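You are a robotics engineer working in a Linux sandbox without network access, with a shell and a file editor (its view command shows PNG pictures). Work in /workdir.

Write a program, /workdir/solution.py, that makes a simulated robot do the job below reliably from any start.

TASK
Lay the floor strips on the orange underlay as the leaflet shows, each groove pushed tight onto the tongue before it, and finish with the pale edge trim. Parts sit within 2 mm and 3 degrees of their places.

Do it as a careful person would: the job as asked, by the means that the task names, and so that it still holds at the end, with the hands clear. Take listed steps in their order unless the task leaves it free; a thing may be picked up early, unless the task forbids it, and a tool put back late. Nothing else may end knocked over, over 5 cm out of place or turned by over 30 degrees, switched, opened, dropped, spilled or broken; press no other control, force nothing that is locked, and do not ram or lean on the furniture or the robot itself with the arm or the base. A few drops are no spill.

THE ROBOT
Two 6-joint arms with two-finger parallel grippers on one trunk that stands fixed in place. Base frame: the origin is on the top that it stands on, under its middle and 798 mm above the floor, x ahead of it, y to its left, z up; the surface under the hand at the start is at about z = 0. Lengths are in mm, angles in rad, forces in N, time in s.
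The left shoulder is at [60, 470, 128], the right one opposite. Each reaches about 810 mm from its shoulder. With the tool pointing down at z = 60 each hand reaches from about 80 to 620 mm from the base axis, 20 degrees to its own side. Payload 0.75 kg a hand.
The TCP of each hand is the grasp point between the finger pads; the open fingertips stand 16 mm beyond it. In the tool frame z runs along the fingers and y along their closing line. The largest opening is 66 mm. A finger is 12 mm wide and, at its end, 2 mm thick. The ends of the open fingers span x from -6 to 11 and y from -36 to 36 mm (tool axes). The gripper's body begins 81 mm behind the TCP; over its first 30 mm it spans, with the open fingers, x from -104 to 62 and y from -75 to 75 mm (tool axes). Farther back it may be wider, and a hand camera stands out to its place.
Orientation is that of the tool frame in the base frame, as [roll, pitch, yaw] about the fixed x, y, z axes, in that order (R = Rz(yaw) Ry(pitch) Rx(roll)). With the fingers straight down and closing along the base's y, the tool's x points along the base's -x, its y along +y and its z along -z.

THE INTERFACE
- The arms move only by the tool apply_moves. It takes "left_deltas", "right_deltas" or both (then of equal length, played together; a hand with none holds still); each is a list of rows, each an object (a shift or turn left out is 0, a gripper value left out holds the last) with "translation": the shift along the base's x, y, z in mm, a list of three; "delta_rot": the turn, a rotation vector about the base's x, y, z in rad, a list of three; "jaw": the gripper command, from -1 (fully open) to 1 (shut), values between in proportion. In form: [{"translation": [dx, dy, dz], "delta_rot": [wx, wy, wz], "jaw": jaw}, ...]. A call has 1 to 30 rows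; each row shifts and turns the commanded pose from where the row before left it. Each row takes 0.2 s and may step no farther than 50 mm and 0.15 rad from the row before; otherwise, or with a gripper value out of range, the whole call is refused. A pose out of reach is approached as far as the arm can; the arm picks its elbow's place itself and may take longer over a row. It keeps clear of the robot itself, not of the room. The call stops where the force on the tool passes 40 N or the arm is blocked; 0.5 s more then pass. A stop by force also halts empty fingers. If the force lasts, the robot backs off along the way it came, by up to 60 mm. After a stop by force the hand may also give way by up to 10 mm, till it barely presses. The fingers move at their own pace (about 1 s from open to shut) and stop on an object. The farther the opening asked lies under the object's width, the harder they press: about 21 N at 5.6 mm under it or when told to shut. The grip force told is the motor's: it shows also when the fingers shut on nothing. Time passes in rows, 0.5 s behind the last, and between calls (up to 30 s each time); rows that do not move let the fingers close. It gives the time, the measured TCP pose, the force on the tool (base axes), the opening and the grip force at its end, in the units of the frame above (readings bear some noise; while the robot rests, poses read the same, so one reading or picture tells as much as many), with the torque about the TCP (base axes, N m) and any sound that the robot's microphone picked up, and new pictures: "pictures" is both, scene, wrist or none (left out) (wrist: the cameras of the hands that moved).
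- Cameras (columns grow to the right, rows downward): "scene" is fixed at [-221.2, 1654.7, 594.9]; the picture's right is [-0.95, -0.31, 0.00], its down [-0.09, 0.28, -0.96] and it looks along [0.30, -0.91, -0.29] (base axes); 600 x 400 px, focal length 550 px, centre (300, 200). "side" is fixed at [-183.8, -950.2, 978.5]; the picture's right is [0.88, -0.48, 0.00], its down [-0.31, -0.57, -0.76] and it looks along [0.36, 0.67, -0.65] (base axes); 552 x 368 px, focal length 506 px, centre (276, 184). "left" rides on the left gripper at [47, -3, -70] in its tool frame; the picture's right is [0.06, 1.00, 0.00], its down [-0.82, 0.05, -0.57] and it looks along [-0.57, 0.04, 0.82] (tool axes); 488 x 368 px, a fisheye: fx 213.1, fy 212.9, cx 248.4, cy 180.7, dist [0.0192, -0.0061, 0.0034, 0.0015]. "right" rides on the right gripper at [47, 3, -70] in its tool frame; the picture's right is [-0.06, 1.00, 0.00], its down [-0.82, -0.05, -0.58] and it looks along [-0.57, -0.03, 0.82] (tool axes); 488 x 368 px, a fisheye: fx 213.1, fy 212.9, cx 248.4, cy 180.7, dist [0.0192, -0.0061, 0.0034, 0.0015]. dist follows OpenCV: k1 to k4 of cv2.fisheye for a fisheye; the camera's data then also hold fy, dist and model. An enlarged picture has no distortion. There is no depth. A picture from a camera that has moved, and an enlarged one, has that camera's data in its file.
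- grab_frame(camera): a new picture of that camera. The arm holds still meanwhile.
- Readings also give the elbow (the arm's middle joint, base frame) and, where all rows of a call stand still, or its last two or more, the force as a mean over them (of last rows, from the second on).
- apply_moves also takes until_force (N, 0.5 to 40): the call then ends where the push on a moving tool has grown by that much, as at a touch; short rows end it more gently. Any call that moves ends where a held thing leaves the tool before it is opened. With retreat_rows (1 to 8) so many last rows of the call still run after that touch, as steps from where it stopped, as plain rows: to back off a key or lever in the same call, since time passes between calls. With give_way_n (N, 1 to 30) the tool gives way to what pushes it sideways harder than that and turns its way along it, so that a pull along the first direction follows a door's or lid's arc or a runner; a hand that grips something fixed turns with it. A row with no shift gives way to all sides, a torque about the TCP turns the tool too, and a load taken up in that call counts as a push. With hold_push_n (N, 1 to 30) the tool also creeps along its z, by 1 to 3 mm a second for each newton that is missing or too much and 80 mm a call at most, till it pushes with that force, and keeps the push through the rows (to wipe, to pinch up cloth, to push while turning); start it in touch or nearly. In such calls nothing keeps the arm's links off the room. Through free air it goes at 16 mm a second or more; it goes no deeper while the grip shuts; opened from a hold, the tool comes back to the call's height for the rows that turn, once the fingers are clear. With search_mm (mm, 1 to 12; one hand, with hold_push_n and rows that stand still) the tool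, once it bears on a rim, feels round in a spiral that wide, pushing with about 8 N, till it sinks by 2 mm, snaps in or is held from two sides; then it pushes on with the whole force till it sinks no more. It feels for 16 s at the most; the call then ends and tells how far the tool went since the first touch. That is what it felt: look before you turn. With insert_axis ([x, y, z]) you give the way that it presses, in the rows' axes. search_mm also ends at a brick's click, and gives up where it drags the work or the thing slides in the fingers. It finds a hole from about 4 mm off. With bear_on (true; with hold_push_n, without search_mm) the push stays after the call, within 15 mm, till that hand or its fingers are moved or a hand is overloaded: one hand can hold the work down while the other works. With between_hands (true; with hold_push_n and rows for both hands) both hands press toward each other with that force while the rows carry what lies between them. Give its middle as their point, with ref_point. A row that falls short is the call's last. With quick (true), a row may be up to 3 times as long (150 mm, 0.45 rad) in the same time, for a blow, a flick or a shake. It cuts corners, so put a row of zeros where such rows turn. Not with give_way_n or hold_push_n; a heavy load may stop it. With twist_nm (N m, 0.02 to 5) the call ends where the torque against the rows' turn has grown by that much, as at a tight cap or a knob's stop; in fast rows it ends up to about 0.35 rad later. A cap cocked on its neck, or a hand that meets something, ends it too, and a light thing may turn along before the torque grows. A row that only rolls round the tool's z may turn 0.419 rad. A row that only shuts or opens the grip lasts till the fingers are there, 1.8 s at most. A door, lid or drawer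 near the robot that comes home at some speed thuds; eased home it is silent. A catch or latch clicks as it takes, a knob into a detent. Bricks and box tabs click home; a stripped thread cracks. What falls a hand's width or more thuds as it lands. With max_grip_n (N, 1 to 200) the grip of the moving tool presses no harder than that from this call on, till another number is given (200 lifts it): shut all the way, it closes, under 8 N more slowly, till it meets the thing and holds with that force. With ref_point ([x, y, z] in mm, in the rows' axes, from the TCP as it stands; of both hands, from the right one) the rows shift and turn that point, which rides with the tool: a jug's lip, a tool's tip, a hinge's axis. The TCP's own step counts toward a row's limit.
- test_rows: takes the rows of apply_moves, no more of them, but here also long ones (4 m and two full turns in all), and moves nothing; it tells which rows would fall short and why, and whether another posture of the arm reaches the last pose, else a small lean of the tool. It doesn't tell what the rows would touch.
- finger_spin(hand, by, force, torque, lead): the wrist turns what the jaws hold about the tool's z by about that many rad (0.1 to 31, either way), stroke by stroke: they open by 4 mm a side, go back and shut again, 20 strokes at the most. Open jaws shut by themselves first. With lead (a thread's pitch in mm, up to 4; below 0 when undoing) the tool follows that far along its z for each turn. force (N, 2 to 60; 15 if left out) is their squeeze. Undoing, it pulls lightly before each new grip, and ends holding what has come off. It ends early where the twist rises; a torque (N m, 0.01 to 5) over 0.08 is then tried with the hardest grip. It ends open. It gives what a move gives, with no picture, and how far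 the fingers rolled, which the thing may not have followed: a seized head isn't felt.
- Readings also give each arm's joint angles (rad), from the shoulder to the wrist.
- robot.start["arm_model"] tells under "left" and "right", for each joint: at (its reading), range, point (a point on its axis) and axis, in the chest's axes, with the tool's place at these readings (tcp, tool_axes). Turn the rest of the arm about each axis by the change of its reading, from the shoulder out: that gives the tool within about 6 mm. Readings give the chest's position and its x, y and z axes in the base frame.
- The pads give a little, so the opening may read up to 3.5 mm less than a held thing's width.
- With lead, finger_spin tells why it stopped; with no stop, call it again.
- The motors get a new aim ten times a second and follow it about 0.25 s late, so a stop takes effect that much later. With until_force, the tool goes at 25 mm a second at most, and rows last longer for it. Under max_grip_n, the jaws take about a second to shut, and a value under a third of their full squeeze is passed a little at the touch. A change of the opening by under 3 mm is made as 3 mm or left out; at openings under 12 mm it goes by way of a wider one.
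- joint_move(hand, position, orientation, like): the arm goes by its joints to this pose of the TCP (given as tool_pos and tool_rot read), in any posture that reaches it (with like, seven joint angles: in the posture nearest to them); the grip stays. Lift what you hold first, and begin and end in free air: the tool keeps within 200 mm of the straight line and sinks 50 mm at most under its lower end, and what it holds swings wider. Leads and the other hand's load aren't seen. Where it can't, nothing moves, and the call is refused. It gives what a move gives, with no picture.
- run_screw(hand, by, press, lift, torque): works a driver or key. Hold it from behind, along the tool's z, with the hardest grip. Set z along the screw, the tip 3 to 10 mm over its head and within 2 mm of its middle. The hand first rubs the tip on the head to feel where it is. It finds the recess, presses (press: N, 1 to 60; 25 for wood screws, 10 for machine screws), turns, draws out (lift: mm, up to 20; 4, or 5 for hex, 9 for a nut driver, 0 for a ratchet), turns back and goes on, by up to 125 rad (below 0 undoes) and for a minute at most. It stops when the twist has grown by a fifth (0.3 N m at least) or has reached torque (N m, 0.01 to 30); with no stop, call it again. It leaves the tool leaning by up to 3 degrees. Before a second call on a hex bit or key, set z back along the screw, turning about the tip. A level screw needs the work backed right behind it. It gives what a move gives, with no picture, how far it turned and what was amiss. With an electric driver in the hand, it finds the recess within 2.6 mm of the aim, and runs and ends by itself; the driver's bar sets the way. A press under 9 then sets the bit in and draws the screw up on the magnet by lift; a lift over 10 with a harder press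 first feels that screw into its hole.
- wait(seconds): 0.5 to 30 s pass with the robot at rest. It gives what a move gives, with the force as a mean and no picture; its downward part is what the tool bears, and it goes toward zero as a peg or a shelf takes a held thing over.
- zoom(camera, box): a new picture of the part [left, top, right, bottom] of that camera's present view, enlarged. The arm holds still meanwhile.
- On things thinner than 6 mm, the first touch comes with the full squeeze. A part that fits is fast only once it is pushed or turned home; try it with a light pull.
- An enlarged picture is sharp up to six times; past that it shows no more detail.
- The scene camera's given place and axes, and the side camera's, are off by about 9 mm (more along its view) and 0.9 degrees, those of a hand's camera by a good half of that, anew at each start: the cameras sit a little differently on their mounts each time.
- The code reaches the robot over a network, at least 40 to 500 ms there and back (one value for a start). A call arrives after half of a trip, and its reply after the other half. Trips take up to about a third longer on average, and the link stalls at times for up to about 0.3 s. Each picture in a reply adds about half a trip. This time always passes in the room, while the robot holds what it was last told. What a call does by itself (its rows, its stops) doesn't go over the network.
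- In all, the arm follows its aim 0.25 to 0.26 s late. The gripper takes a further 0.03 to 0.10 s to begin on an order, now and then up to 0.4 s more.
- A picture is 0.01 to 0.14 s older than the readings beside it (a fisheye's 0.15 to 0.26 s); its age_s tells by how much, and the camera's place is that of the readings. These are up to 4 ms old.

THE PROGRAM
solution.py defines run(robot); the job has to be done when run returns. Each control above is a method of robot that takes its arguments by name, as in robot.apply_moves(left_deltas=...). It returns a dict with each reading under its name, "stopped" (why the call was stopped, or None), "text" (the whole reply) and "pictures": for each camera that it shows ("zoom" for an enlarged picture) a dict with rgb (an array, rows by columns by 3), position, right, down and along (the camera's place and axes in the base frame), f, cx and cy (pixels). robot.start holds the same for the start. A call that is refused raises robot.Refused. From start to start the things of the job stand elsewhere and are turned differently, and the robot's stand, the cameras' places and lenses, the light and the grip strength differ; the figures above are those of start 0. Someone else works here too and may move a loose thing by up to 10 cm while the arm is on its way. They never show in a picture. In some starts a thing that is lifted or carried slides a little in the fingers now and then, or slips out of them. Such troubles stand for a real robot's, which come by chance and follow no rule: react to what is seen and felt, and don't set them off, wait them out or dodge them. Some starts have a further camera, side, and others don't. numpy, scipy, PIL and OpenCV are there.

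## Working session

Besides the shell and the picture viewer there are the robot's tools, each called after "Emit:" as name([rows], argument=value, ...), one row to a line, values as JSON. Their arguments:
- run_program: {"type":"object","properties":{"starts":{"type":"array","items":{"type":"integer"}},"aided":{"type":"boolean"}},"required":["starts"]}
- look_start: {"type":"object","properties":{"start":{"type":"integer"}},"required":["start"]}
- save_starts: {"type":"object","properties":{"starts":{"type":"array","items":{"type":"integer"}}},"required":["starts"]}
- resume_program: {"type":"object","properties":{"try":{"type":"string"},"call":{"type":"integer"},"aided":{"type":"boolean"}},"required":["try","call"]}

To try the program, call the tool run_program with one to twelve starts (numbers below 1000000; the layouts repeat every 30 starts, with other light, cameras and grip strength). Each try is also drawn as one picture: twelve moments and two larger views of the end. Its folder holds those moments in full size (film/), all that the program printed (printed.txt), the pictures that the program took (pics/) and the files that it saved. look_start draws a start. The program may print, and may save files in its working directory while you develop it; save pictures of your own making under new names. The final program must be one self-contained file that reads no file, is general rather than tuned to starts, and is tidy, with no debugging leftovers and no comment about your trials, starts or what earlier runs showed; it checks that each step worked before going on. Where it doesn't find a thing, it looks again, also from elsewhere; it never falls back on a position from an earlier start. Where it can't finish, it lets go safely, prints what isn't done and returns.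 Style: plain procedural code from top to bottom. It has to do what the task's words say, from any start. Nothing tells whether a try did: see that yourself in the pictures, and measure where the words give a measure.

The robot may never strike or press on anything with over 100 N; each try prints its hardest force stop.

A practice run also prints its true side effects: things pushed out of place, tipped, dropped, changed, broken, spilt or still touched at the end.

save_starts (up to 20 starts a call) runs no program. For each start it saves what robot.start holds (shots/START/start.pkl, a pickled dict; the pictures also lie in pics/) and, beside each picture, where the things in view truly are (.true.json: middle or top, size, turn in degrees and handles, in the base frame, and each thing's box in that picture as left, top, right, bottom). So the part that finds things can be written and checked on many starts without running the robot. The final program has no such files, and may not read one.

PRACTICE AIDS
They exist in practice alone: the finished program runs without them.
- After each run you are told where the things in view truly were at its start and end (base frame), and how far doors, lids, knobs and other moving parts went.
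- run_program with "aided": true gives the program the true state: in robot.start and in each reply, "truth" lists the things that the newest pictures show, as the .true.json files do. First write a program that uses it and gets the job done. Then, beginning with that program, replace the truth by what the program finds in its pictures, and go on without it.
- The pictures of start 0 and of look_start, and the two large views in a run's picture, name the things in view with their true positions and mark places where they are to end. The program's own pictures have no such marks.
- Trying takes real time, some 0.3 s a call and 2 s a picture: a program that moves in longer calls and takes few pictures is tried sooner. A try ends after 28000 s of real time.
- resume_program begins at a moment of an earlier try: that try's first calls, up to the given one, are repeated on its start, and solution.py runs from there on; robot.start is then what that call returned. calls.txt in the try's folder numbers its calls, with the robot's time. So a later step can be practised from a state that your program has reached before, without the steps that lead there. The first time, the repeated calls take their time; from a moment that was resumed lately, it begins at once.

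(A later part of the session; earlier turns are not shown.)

```bash
cd /workdir && ls -la . src dev runs | head -120 && wc -l src/* && cat dev/build.sh
```

```text
.:
total 6868
drwxr-xr-x  8 agent agent    4096 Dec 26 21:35 .
drwxr-xr-x 22 root  root     4096 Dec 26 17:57 ..
drwxr-xr-x  3 agent agent    4096 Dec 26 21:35 dev
drwxr-xr-x  2 agent agent    4096 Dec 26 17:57 pics
drwxr-xr-x 64 agent agent    4096 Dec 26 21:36 runs
drwxr-xr-x 32 agent agent    4096 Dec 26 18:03 shots
-rw-r--r--  1 agent agent   75205 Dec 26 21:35 solution.py
drwxr-xr-x  2 agent agent    4096 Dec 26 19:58 src
drwxr-xr-x  3 agent agent    4096 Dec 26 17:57 start0
-rw-r--r--  1 agent agent 3610960 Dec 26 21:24 v1.png
-rw-r--r--  1 agent agent 3308653 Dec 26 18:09 v2.png

dev:
total 984
drwxr-xr-x 3 agent agent   4096 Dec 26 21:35 .
drwxr-xr-x 8 agent agent   4096 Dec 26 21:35 ..
-rw-r--r-- 1 agent agent    447 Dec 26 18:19 an1.py
-rw-r--r-- 1 agent agent    761 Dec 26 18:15 an2.py
-rw-r--r-- 1 agent agent   1941 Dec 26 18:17 an3.py
-rw-r--r-- 1 agent agent   1431 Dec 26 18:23 an4.py
-rw-r--r-- 1 agent agent    553 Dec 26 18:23 an5.py
-rw-r--r-- 1 agent agent   1210 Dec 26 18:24 an6.py
-rw-r--r-- 1 agent agent   9102 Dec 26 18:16 ba.pkl
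-rw-r--r-- 1 agent agent   6694 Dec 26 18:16 ba.py
-rwxr-xr-x 1 agent agent    139 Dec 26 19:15 build.sh
-rw-r--r-- 1 agent agent   1660 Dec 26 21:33 c1.py
-rw-r--r-- 1 agent agent   8222 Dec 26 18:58 cal.pkl
-rw-r--r-- 1 agent agent    717 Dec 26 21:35 chk.py
-rw-r--r-- 1 agent agent    457 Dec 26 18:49 data.py
-rw-r--r-- 1 agent agent   1159 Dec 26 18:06 e1.py
-rw-r--r-- 1 agent agent   1013 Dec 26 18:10 e2.py
-rw-r--r-- 1 agent agent    702 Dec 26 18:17 e3.py
-rw-r--r-- 1 agent agent   1410 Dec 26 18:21 e4.py
-rw-r--r-- 1 agent agent   2453 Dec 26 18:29 e5.py
-rw-r--r-- 1 agent agent   2431 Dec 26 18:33 e6.py
-rw-r--r-- 1 agent agent   1463 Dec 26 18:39 e7.py
-rw-r--r-- 1 agent agent   2292 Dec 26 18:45 e8.py
-rw-r--r-- 1 agent agent    442 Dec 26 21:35 ed.py
-rw-r--r-- 1 agent agent    779 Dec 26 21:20 fin.py
-rw-r--r-- 1 agent agent   2185 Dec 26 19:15 hook_aid.py
-rw-r--r-- 1 agent agent   1563 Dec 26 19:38 hook_data.py
-rw-r--r-- 1 agent agent   3025 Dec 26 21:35 hook_drop.py
-rw-r--r-- 1 agent agent   4830 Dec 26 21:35 hook_log.py
-rw-r--r-- 1 agent agent   1107 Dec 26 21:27 hook_probe.py
-rw-r--r-- 1 agent agent   1251 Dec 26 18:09 kin_test.py
-rw-r--r-- 1 agent agent   1282 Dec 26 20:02 lg.py
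-rw-r--r-- 1 agent agent   8396 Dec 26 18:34 lib0.py
-rw-r--r-- 1 agent agent   5267 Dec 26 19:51 n1.py
-rw-r--r-- 1 agent agent   1154 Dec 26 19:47 n2.py
-rw-r--r-- 1 agent agent    671 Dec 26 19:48 n3.py
-rw-r--r-- 1 agent agent    466 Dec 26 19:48 n4.py
-rw-r--r-- 1 agent agent 682598 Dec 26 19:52 n5.pkl
-rw-r--r-- 1 agent agent   3829 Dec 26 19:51 n5.py
-rw-r--r-- 1 agent agent   1594 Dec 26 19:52 n6.py
-rw-r--r-- 1 agent agent   1128 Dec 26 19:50 n7.py
-rw-r--r-- 1 agent agent   1141 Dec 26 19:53 n8.py
-rw-r--r-- 1 agent agent   1583 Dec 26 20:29 p1.py
-rw-r--r-- 1 agent agent   1336 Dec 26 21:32 p2.py
-rw-r--r-- 1 agent agent    457 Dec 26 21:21 s1.py
-rw-r--r-- 1 agent agent    807 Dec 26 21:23 s2.py
-rw-r--r-- 1 agent agent   1034 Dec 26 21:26 s3.py
-rw-r--r-- 1 agent agent    788 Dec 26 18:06 sheet.py
drwxr-xr-x 2 agent agent   4096 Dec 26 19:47 src_v1
-rw-r--r-- 1 agent agent  28018 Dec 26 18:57 t1.pkl
-rw-r--r-- 1 agent agent   1638 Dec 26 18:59 t1.py
-rw-r--r-- 1 agent agent    692 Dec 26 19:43 t10.py
-rw-r--r-- 1 agent agent    705 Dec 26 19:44 t11.py
-rw-r--r-- 1 agent agent    787 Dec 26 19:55 t12.py
-rw-r--r-- 1 agent agent    685 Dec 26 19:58 t13.py
-rw-r--r-- 1 agent agent    950 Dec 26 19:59 t14.py
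-rw-r--r-- 1 agent agent   1377 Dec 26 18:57 t2.py
-rw-r--r-- 1 agent agent   1746 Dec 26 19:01 t3.py
-rw-r--r-- 1 agent agent    637 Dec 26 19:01 t4.py
-rw-r--r-- 1 agent agent   1110 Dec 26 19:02 t5.py
-rw-r--r-- 1 agent agent    945 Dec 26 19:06 t6.py
-rw-r--r-- 1 agent agent   1639 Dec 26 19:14 t7.py
-rw-r--r-- 1 agent agent    353 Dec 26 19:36 t8.py
-rw-r--r-- 1 agent agent    419 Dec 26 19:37 t9.py
-rw-r--r-- 1 agent agent    216 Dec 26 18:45 truth.py

runs:
total 256
drwxr-xr-x 64 agent agent 4096 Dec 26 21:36 .
drwxr-xr-x  8 agent agent 4096 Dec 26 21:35 ..
drwxr-xr-x  3 agent agent 4096 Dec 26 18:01 002_start1
drwxr-xr-x  4 agent agent 4096 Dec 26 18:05 004_start0
drwxr-xr-x  4 agent agent 4096 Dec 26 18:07 005_start0
drwxr-xr-x  4 agent agent 4096 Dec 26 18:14 006_start2
drwxr-xr-x  4 agent agent 4096 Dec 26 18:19 007_start2
drwxr-xr-x  4 agent agent 4096 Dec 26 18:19 007_start3
drwxr-xr-x  4 agent agent 4096 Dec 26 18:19 007_start6
drwxr-xr-x  4 agent agent 4096 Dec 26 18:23 008_start2
drwxr-xr-x  4 agent agent 4096 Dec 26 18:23 008_start3
drwxr-xr-x  4 agent agent 4096 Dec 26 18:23 008_start6
drwxr-xr-x  4 agent agent 4096 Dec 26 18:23 008_start7
drwxr-xr-x  4 agent agent 4096 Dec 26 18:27 009_start2
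drwxr-xr-x  4 agent agent 4096 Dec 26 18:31 010_start2
drwxr-xr-x  4 agent agent 4096 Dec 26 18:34 011_start2
drwxr-xr-x  4 agent agent 4096 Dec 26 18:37 012_start2
drwxr-xr-x  4 agent agent 4096 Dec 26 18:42 013_start2
drwxr-xr-x  4 agent agent 4096 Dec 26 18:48 014_start1
drwxr-xr-x  4 agent agent 4096 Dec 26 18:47 014_start15
drwxr-xr-x  4 agent agent 4096 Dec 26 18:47 014_start18
drwxr-xr-x  4 agent agent 4096 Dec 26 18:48 014_start21
drwxr-xr-x  4 agent agent 4096 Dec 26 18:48 014_start23
drwxr-xr-x  4 agent agent 4096 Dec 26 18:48 014_start27
drwxr-xr-x  4 agent agent 4096 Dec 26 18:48 014_start4
drwxr-xr-x  4 agent agent 4096 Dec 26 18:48 014_start49
drwxr-xr-x  4 agent agent 4096 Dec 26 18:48 014_start5
drwxr-xr-x  4 agent agent 4096 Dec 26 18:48 014_start7
drwxr-xr-x  4 agent agent 4096 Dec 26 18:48 014_start8
drwxr-xr-x  4 agent agent 4096 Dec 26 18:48 014_start9
drwxr-xr-x  4 agent agent 4096 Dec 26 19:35 015_start2
drwxr-xr-x  4 agent agent 4096 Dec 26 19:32 015_start4
drwxr-xr-x  4 agent agent 4096 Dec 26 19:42 016_start31
drwxr-xr-x  4 agent agent 4096 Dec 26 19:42 016_start35
drwxr-xr-x  4 agent agent 4096 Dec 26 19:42 016_start37
drwxr-xr-x  4 agent agent 4096 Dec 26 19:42 016_start38
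  122 src/a_head.py
  186 src/b_move.py
   94 src/c_view.py
  141 src/d_bay.py
  163 src/e_part.py
  151 src/f_plan.py
  246 src/g_look.py
  240 src/h_work.py
 1343 total
#!/bin/bash
cd /workdir; cat src/[a-h]_*.py "$@" > solution.py; python3 -m py_compile solution.py && wc -l solution.py; rm -rf __pycache__
```

```bash
cd /workdir && cat src/a_head.py src/b_move.py src/c_view.py
```

```text
"""Lays the strip floor in the sample bay, row by row, and finishes it with the edge trim.

Poses are 4x4 matrices in the base frame (mm).  The frame of the bay lies on the underlay, with x
along the rows and y toward the back wall.  The frame of a part lies in the middle of its top face,
with x along its length and y toward its groove, so a laid part is turned just as the bay is.
"""
import cv2
import numpy as np
from scipy import ndimage
from scipy.optimize import least_squares
from scipy.spatial import cKDTree
from scipy.spatial.transform import Rotation

# The parts and the bay.
LENGTH = {"long": 140.0, "short": 70.0, "trim": 280.0}
WIDTH = {"long": 45.0, "short": 45.0, "trim": 28.0}
TONGUE = {"long": 5.0, "short": 5.0, "trim": 0.0}
THICK = 15.0
ROWS = [["long", "long"], ["short", "long", "short"], ["long", "long"], ["short", "long", "short"], ["trim"]]
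BOARD_Z, UNDERLAY_Z = 9.0, 32.0
BAY_X, BAY_Y, RAIL_X, RAIL_Z, WALL_Y, WALL_Z, STARTER_Y = 156.0, 132.5, 141.0, 9.0, 118.0, 30.0, 92.0
SLOT_PITCH, SLOT_HALF = 56.0, 4.0
SLOTS = [[(-123.5, -25.0), (-6.0, 85.5)], [(-123.5, -80.0), (-61.5, 40.0)]]

# The robot.
HANDS = ("right", "left")
SIDE = {"right": -1, "left": 1}
UPPER_ARM, FOREARM, HAND_LENGTH, FINGER_TIP = np.array([59.5, 0.0, 300.0]), 300.0, 199.75, 16.0
TAPER = 0.39        # the slope of a finger's back
MAX_REACH = 588.0
TRUNK = 172.0       # how far before the robot's axis an arm has to stay
JOINT_LOW = np.array([-2.4, -1.4, 0.2, -1.4, 0.3, -2.85])
JOINT_HIGH = np.array([2.4, 1.4, 2.55, 1.4, 2.05, 2.85])

# The way of working.
CLEAR_Z = 98.0      # the height of the TCP on its way
SET_BACK = 18.0     # how far before its place a part is set down, to leave room for the finger
TIGHT = 0.48        # the widest dark line that counts as a tight seam
WORK_X = (75.0, 590.0)  # the near and the far end of the work area
HEIGHTS = (22.0, 38.0, 50.0, 62.0)  # where the top of a loose part may be: on the board, on another part, in the bay, on the rows


# ---------------------------------------------------------------- poses

def shift(x=0.0, y=0.0, z=0.0):
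    pose = np.eye(4)
    pose[:3, 3] = x, y, z
    return pose


def turn(x=0.0, y=0.0, z=0.0):
    pose = np.eye(4)
    pose[:3, :3] = cv2.Rodrigues(np.array([x, y, z], float))[0]
    return pose


def nudge(six):
    """The pose of three shifts and a rotation vector."""
    return shift(*six[:3]) @ turn(*six[3:])


def difference(start, end):
    """The three shifts and the rotation vector that lead from start to end, in the axes of start."""
    step = np.linalg.inv(start) @ end
    return np.r_[step[:3, 3], Rotation.from_matrix(step[:3, :3]).as_rotvec()]


def carry(pose, points):
    return np.asarray(points, float) @ pose[:3, :3].T + pose[:3, 3]


def heading(pose):
    return np.arctan2(pose[1, 0], pose[0, 0])


def level(pose, z):
    """The pose laid flat at the height z."""
    return shift(pose[0, 3], pose[1, 3], z) @ turn(z=heading(pose))


def box(x, y, z):
    """The eight corners of a box that is given by its three ranges."""
    return np.array([[a, b, c] for a in x for b in y for c in z], float)


DOWN = turn(y=np.pi)
BELOW = np.array([0.0, 0.0, -1.0])


# ---------------------------------------------------------------- kinematics

def shoulder(hand):
    return np.array([60.0, 470.0 * SIDE[hand], 128.0])


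def forward(hand, q):
    upper = shift(*shoulder(hand)) @ turn(z=q[0]) @ turn(y=q[1])
    wrist = upper @ shift(*UPPER_ARM) @ turn(y=q[2]) @ shift(z=FOREARM)
    return wrist @ turn(z=q[3]) @ turn(y=q[4]) @ turn(z=q[5]) @ shift(z=HAND_LENGTH)


def wrist_reach(hand, pose):
    return pose[:3, 3] - HAND_LENGTH * pose[:3, 2] - shoulder(hand)


def inverse(hand, pose):
    wrist = wrist_reach(hand, pose)
    upper, crank = np.linalg.norm(UPPER_ARM), np.arctan2(UPPER_ARM[0], UPPER_ARM[2])
    bend = np.arccos(np.clip((wrist @ wrist - upper ** 2 - FOREARM ** 2) / (2 * upper * FOREARM), -1, 1))
    swing = np.arctan2(wrist[1], wrist[0])
    lift = np.arctan2(np.hypot(*wrist[:2]), wrist[2]) - np.arctan2(FOREARM * np.sin(bend), upper + FOREARM * np.cos(bend))
    rest = (turn(z=swing) @ turn(y=lift + bend)).T[:3, :3] @ pose[:3, :3]
    return np.array([swing, lift - crank, bend + crank, np.arctan2(rest[1, 2], rest[0, 2]),
                     np.arccos(np.clip(rest[2, 2], -1, 1)), np.arctan2(rest[2, 1], -rest[2, 0])])


def read_pose(reply, hand):
    pose = shift(*reply[hand + "_tool_pos"])
    pose[:3, :3] = Rotation.from_euler("xyz", reply[hand + "_tool_rot"]).as_matrix()
    return pose


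# ---------------------------------------------------------------- moving the arms

def joints(job, hand):
    """The true joint angles."""
    return inverse(hand, read_pose(job["reply"], hand)) + job["arms"][hand]["offsets"]


def tool(job, hand):
    """The true pose of the TCP."""
    return forward(hand, joints(job, hand))


def opening(job, hand):
    return job["reply"][hand + "_opening"]


def trunk_room(hand, pose):
    """How far the arm stays outside the room that the robot keeps free round its trunk."""
    x, y, _ = (shoulder(hand) + np.linspace(0, wrist_reach(hand, pose), 20)).T
    return np.hypot(x, y / 1.8).min() - TRUNK


def reachable(hand, pose):
    if np.linalg.norm(wrist_reach(hand, pose)) > MAX_REACH or trunk_room(hand, pose) < 0:
        return False
    q = inverse(hand, pose)
    return bool(((q > JOINT_LOW) & (q < JOINT_HIGH)).all())


def drawn_in(hand, pose):
    """The pose, shifted forward if it lies too near the trunk, and toward the shoulder if it lies too far from that."""
    pose = shift(max(-trunk_room(hand, pose) - 2, 0)) @ pose
    x, y, z = wrist_reach(hand, pose)
    excess = max(1 - np.sqrt((MAX_REACH + 4) ** 2 - z ** 2) / np.hypot(x, y), 0)
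    return shift(-excess * x, -excess * y) @ pose


def raised(pose, z=CLEAR_Z):
    """The pose, lifted to the height z if it is lower."""
    return shift(z=max(z - pose[2, 3], 0)) @ pose


def path(hand, start, goal, step):
    """Poses from start to goal, step mm apart.  The hand turns about the vertical, so what it holds stays level."""
    change = inverse(hand, goal) - inverse(hand, start)
    spin = heading(goal) - heading(start)
    spin += 2 * np.pi * round((change[0] - change[5] - spin) / (2 * np.pi))
    lean = difference(turn(z=spin) @ start, goal)[3:]
    way = goal[:3, 3] - start[:3, 3]
    count = int(max(np.linalg.norm(way) / step, np.hypot(spin, np.linalg.norm(lean)) / 0.13)) + 1
    return [drawn_in(hand, shift(*start[:3, 3] + share * way) @ turn(z=share * spin) @ shift(*-start[:3, 3]) @ start @ turn(*share * lean))
            for share in np.linspace(0, 1, count + 1)[1:]]


def slack(q):
    """How far each joint sags from its command, and how far friction lets it trail on either side of that."""
    upper, fore = turn(y=q[1])[:3, :3], turn(y=q[1] + q[2])[:3, :3]
    wrist = fore @ turn(z=q[3])[:3, :3]
    fingers = (wrist @ turn(y=q[4])[:3, :3])[:, 2]
    lever = (1.8 * (upper @ UPPER_ARM)[0] + FOREARM * fore[0, 2] + 60 * fingers[0]) / 600
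    moment = np.cross(fingers, [0, 0, -1])
    sag = np.array([0, 3 + 19 * lever, 3, 9 * moment @ fore[:, 2], 3 + 6 * moment @ wrist[:, 1], 0])
    return sag / 1000, np.array([3.5, 10 + 10.5 * abs(lever), 10, 3, 5, 4.5]) / 1000


def play(job, hand, rows):
    """Plays rows; tells whether they all ran.  After a stop the commanded pose is no longer known exactly."""
    for first in range(0, len(rows), 30):
        job["reply"] = job["robot"].apply_moves(**{hand + "_deltas": rows[first:first + 30]})
        if job["reply"]["stopped"] or "out of reach" in job["reply"]["text"]:
            job["arms"][hand].update(command=read_pose(job["reply"], hand), goal=tool(job, hand), known=False)
            return False
    return True


def jaw_for(width):
    return float(np.clip(1 - width / 33.0, -1, 1))


def set_jaws(job, hand, width):
    play(job, hand, [{"jaw": jaw_for(width)}])


def swing(job, hand, goal):
    """Goes through free air by the joints, which also makes the commanded pose known; tells whether the arm could."""
    arm = job["arms"][hand]
    command = forward(hand, inverse(hand, goal) - arm["offsets"])
    try:
        job["reply"] = job["robot"].joint_move(hand=hand, position=command[:3, 3].tolist(), like=job["reply"][hand + "_joint angles"],
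                                               orientation=Rotation.from_matrix(command[:3, :3]).as_euler("xyz").tolist())
    except job["robot"].Refused:
        return False
    arm.update(command=command, goal=goal, known=True)
    return True


def move(job, hand, goal, step=35.0, touching=False, width=None):
    """Goes straight to a true pose, leading each joint by what its sag and friction take; tells whether the move ran.

    A move that may touch something goes on from the last goal; a free one corrects and learns from what is read.
    """
    arm = job["arms"][hand]
    start = arm["goal"] if touching else tool(job, hand)
    poses = path(hand, start, goal, step)
    rows, before = [], inverse(hand, start)
    for pose in poses:
        q = inverse(hand, pose)
        way = np.clip((q - before) * len(poses) / 0.002, -1, 1)
        sag, friction = slack(q)
        lead = way * friction - sag + arm["lead"][0] * (1 - way) / 2 + arm["lead"][1] * (1 + way) / 2
        command = forward(hand, q + lead - arm["offsets"])
        translation = command[:3, 3] - arm["command"][:3, 3]
        rotation = Rotation.from_matrix(command[:3, :3] @ arm["command"][:3, :3].T).as_rotvec()
        count = int(max(np.linalg.norm(translation) / 49.5, np.linalg.norm(rotation) / 0.149)) + 1
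        rows += [{"translation": (translation / count).tolist(), "delta_rot": (rotation / count).tolist()} for _ in range(count)]
        arm["command"], before = command, q
    if width is not None:
        rows[0]["jaw"] = jaw_for(width)
        rows += [{}] * int(max(abs(width - opening(job, hand)) / 13 - len(rows), 0))
    arm["goal"] = poses[-1]
    if not play(job, hand, rows + [{}] * (not touching)):
        return False
    if arm["known"] and not touching:
        miss = np.clip(before - joints(job, hand), -0.006, 0.006)
        arm["lead"] = np.clip(arm["lead"] + 0.4 * miss * np.array([way == -1, way == 1]), -0.015, 0.015)
    return True


def settle(job, hand, goal, step=15.0):
    """Goes to a pose and, if the hand comes to rest well off it, once more; tells whether the moves ran."""
    if not move(job, hand, goal, step):
        return False
    return np.linalg.norm((goal - tool(job, hand))[:3, 3]) < 2 or move(job, hand, goal, step)


def shove(job, hand, direction, free, limit, lag, force):
    """Moves along a direction, past the first free mm in short steps, till something holds the hand back or it has gone limit mm.

    It is held back when it falls behind by lag, or by a little and with that much more force.  Tells whether it was.
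    """
    start, least, light = job["arms"][hand]["goal"], 1.5, np.inf
    for distance in np.arange(free, limit + lag + 2, 2.0):
        goal = shift(*direction * distance) @ start
        if not move(job, hand, goal, 6, touching=True):
            return False
        behind, push = (goal - tool(job, hand))[:3, 3] @ direction, -direction @ job["reply"][hand + "_wrist_force"]
        if behind > least + lag or (behind > least + 1.2 and push > light + force):
            return True
        if distance - behind > limit:
            return False
        least, light = np.clip(behind, 0, least), min(light, push)
    return False


def rise(job, hand):
    return tool(job, hand)[2, 3] > CLEAR_Z - 12 or move(job, hand, raised(tool(job, hand)), 20)


def park(job, hand):
    """Takes a hand up and out to its own side."""
    aside = shift(270, 400 * SIDE[hand], 220) @ DOWN
    rise(job, hand)
    if not swing(job, hand, aside):
        move(job, hand, aside)
    job["arms"][hand]["parked"] = True


def working_hand(job):
    return min(HANDS, key=lambda hand: job["arms"][hand]["parked"])


def travel(job, hand, goal, width=None):
    """Goes up, over and down to a pose, with the other hand out of the way; tells whether it got there."""
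    for other in HANDS:
        if other != hand and not job["arms"][other]["parked"]:
            park(job, other)
    job["arms"][hand]["parked"] = False
    if not rise(job, hand):
        return False
    if not job["arms"][hand]["known"]:
        swing(job, hand, drawn_in(hand, raised(tool(job, hand), CLEAR_Z + 20)))
    if goal[2, 3] < CLEAR_Z - 12:
        return move(job, hand, raised(goal), width=width) and move(job, hand, goal, 20)
    return move(job, hand, goal, width=width)


# ---------------------------------------------------------------- pictures

def project(view, points):
    """The pixels at which a view shows points of the base frame."""
    lens = view["picture"]
    x, y, z = np.moveaxis((np.asarray(points, float) - view["camera"][:3, 3]) @ view["camera"][:3, :3], -1, 0)
    if lens.get("model") == "fisheye":
        radius = np.maximum(np.hypot(x, y), 1e-9)
        angle = np.minimum(np.arctan2(radius, z), 1.6)
        scale = angle * np.polyval([*lens["dist"][::-1], 1.0], angle ** 2) / radius
    else:
        scale = 1 / np.maximum(z, 1e-3)
    return np.stack([lens["cx"] - 0.5 + lens["f"] * x * scale,
                     lens["cy"] - 0.5 + lens.get("fy", lens["f"]) * y * scale], -1)


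def sample(image, pixels):
    grid = pixels.reshape(len(pixels), -1, 2).astype(np.float32)
    return cv2.remap(image, grid, None, cv2.INTER_LINEAR).reshape(pixels.shape[:-1] + image.shape[2:])


def hide(view, corners):
    """Marks what lies behind a convex body as not to be used."""
    share = np.linspace(0, 1, 9)[:, None, None, None]
    outline = project(view, corners[:, None] * share + corners[None] * (1 - share)).reshape(-1, 2)
    cv2.fillConvexPoly(view["clear"], cv2.convexHull(np.clip(outline, -4000, 4000).astype(np.int32)), 0)


def make_view(arm, picture, reading, opening):
    """A picture of a hand's camera, with the true place of that camera and a mask of the pixels that show the room."""
    told = shift(*picture["position"])
    told[:3, :3] = Rotation.from_matrix(np.c_[picture["right"], picture["down"], picture["along"]]).as_matrix()
    q = inverse(arm["hand"], reading)
    tool = forward(arm["hand"], q + arm["offsets"])
    mount = np.linalg.inv(reading) @ told
    view = {"hand": arm["hand"], "picture": picture, "q": q, "mount": mount, "tool": tool, "camera": tool @ arm["mount_error"] @ mount,
            "image": cv2.GaussianBlur(picture["rgb"].astype(np.float32), (0, 0), 0.7)}
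    rows, columns = np.indices(picture["rgb"].shape[:2])
    inside = np.ones(rows.shape, bool)
    if picture.get("model") == "fisheye":
        inside = np.hypot(columns - picture["cx"], rows - picture["cy"]) < 1.05 * picture["f"]
    view["clear"] = np.pad(inside[2:-2, 2:-2], 2).astype(np.uint8)
    for side in (-1, 1):
        inner = side * (opening / 2 - 1.5)
        tip = box((-8, 8), (inner, inner + side * 5), (FINGER_TIP + 2,))
        root = box((-30, 18), (inner, inner + side * 45), (-58,))
        hide(view, carry(tool, np.r_[tip, root]))
    return view


# ---------------------------------------------------------------- edges

def edge(start, end, outward, spacing):
    """Sites along an edge of a model, each with its place, half a step along the edge and the outward direction."""
    start, end = np.array(start, float), np.array(end, float)
    count = max(1, int(round(np.linalg.norm(end - start) / spacing)))
    step = (end - start) / count
    return [np.r_[start + step * (k + 0.5), step / 2, outward] for k in range(count)]


def look_across(view, pose, sites, reach, count):
    """Samples a view in so many steps across each site of a model, as far as reach (mm) to either side.

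    Gives the size of a step (pixels), the colours, which of them show the room, and by how many pixels
    each site moves outward with each of the six ways in which the model can move.
    """
    points = carry(pose, sites[:, :3])
    pixels = project(view, points)
    along = project(view, points + sites[:, 3:6] @ pose[:3, :3].T) - pixels
    outward = project(view, points + sites[:, 6:9] @ pose[:3, :3].T) - pixels
    normal = along[:, ::-1] * [-1, 1] / np.maximum(np.linalg.norm(along, axis=1, keepdims=True), 1e-9)
    scale = (normal * outward).sum(1, keepdims=True)
    normal *= np.sign(scale)
    step = (np.clip(np.abs(scale) * reach, 2.0, count) + 1.5) / (count // 2)
    lines = pixels[:, None] + np.linspace(-0.8, 0.8, 5)[:, None] * along[:, None]
    probes = lines[:, :, None] + (np.arange(count) - count // 2)[:, None] * (step * normal)[:, None, None]
    usable = sample(view["clear"], probes).all(1) & (np.abs(scale) > 0.25)
    slope = np.stack([((project(view, points + 0.1 * axis) - pixels) * normal).sum(1) / 0.1 for axis in pose[:3, :3].T], 1)
    return step, sample(view["image"], probes).mean(1), ndimage.minimum_filter1d(usable, 3, axis=1), np.c_[slope, np.cross(sites[:, :3], slope)]


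def crests(strength, usable):
    """Keeps the strength of an edge only where it peaks."""
    peaks = (strength == ndimage.maximum_filter1d(strength, 3, axis=1)) & usable
    peaks[:, [0, -1]] = False
    return np.maximum(strength, 0) * peaks


def tinted(image):
    """The logarithm of colours, with changes of hue made to count more than changes of shade."""
    colours = np.log(image + 12)
    return 2 * colours - 1.2 * colours.mean(-1, keepdims=True)
```

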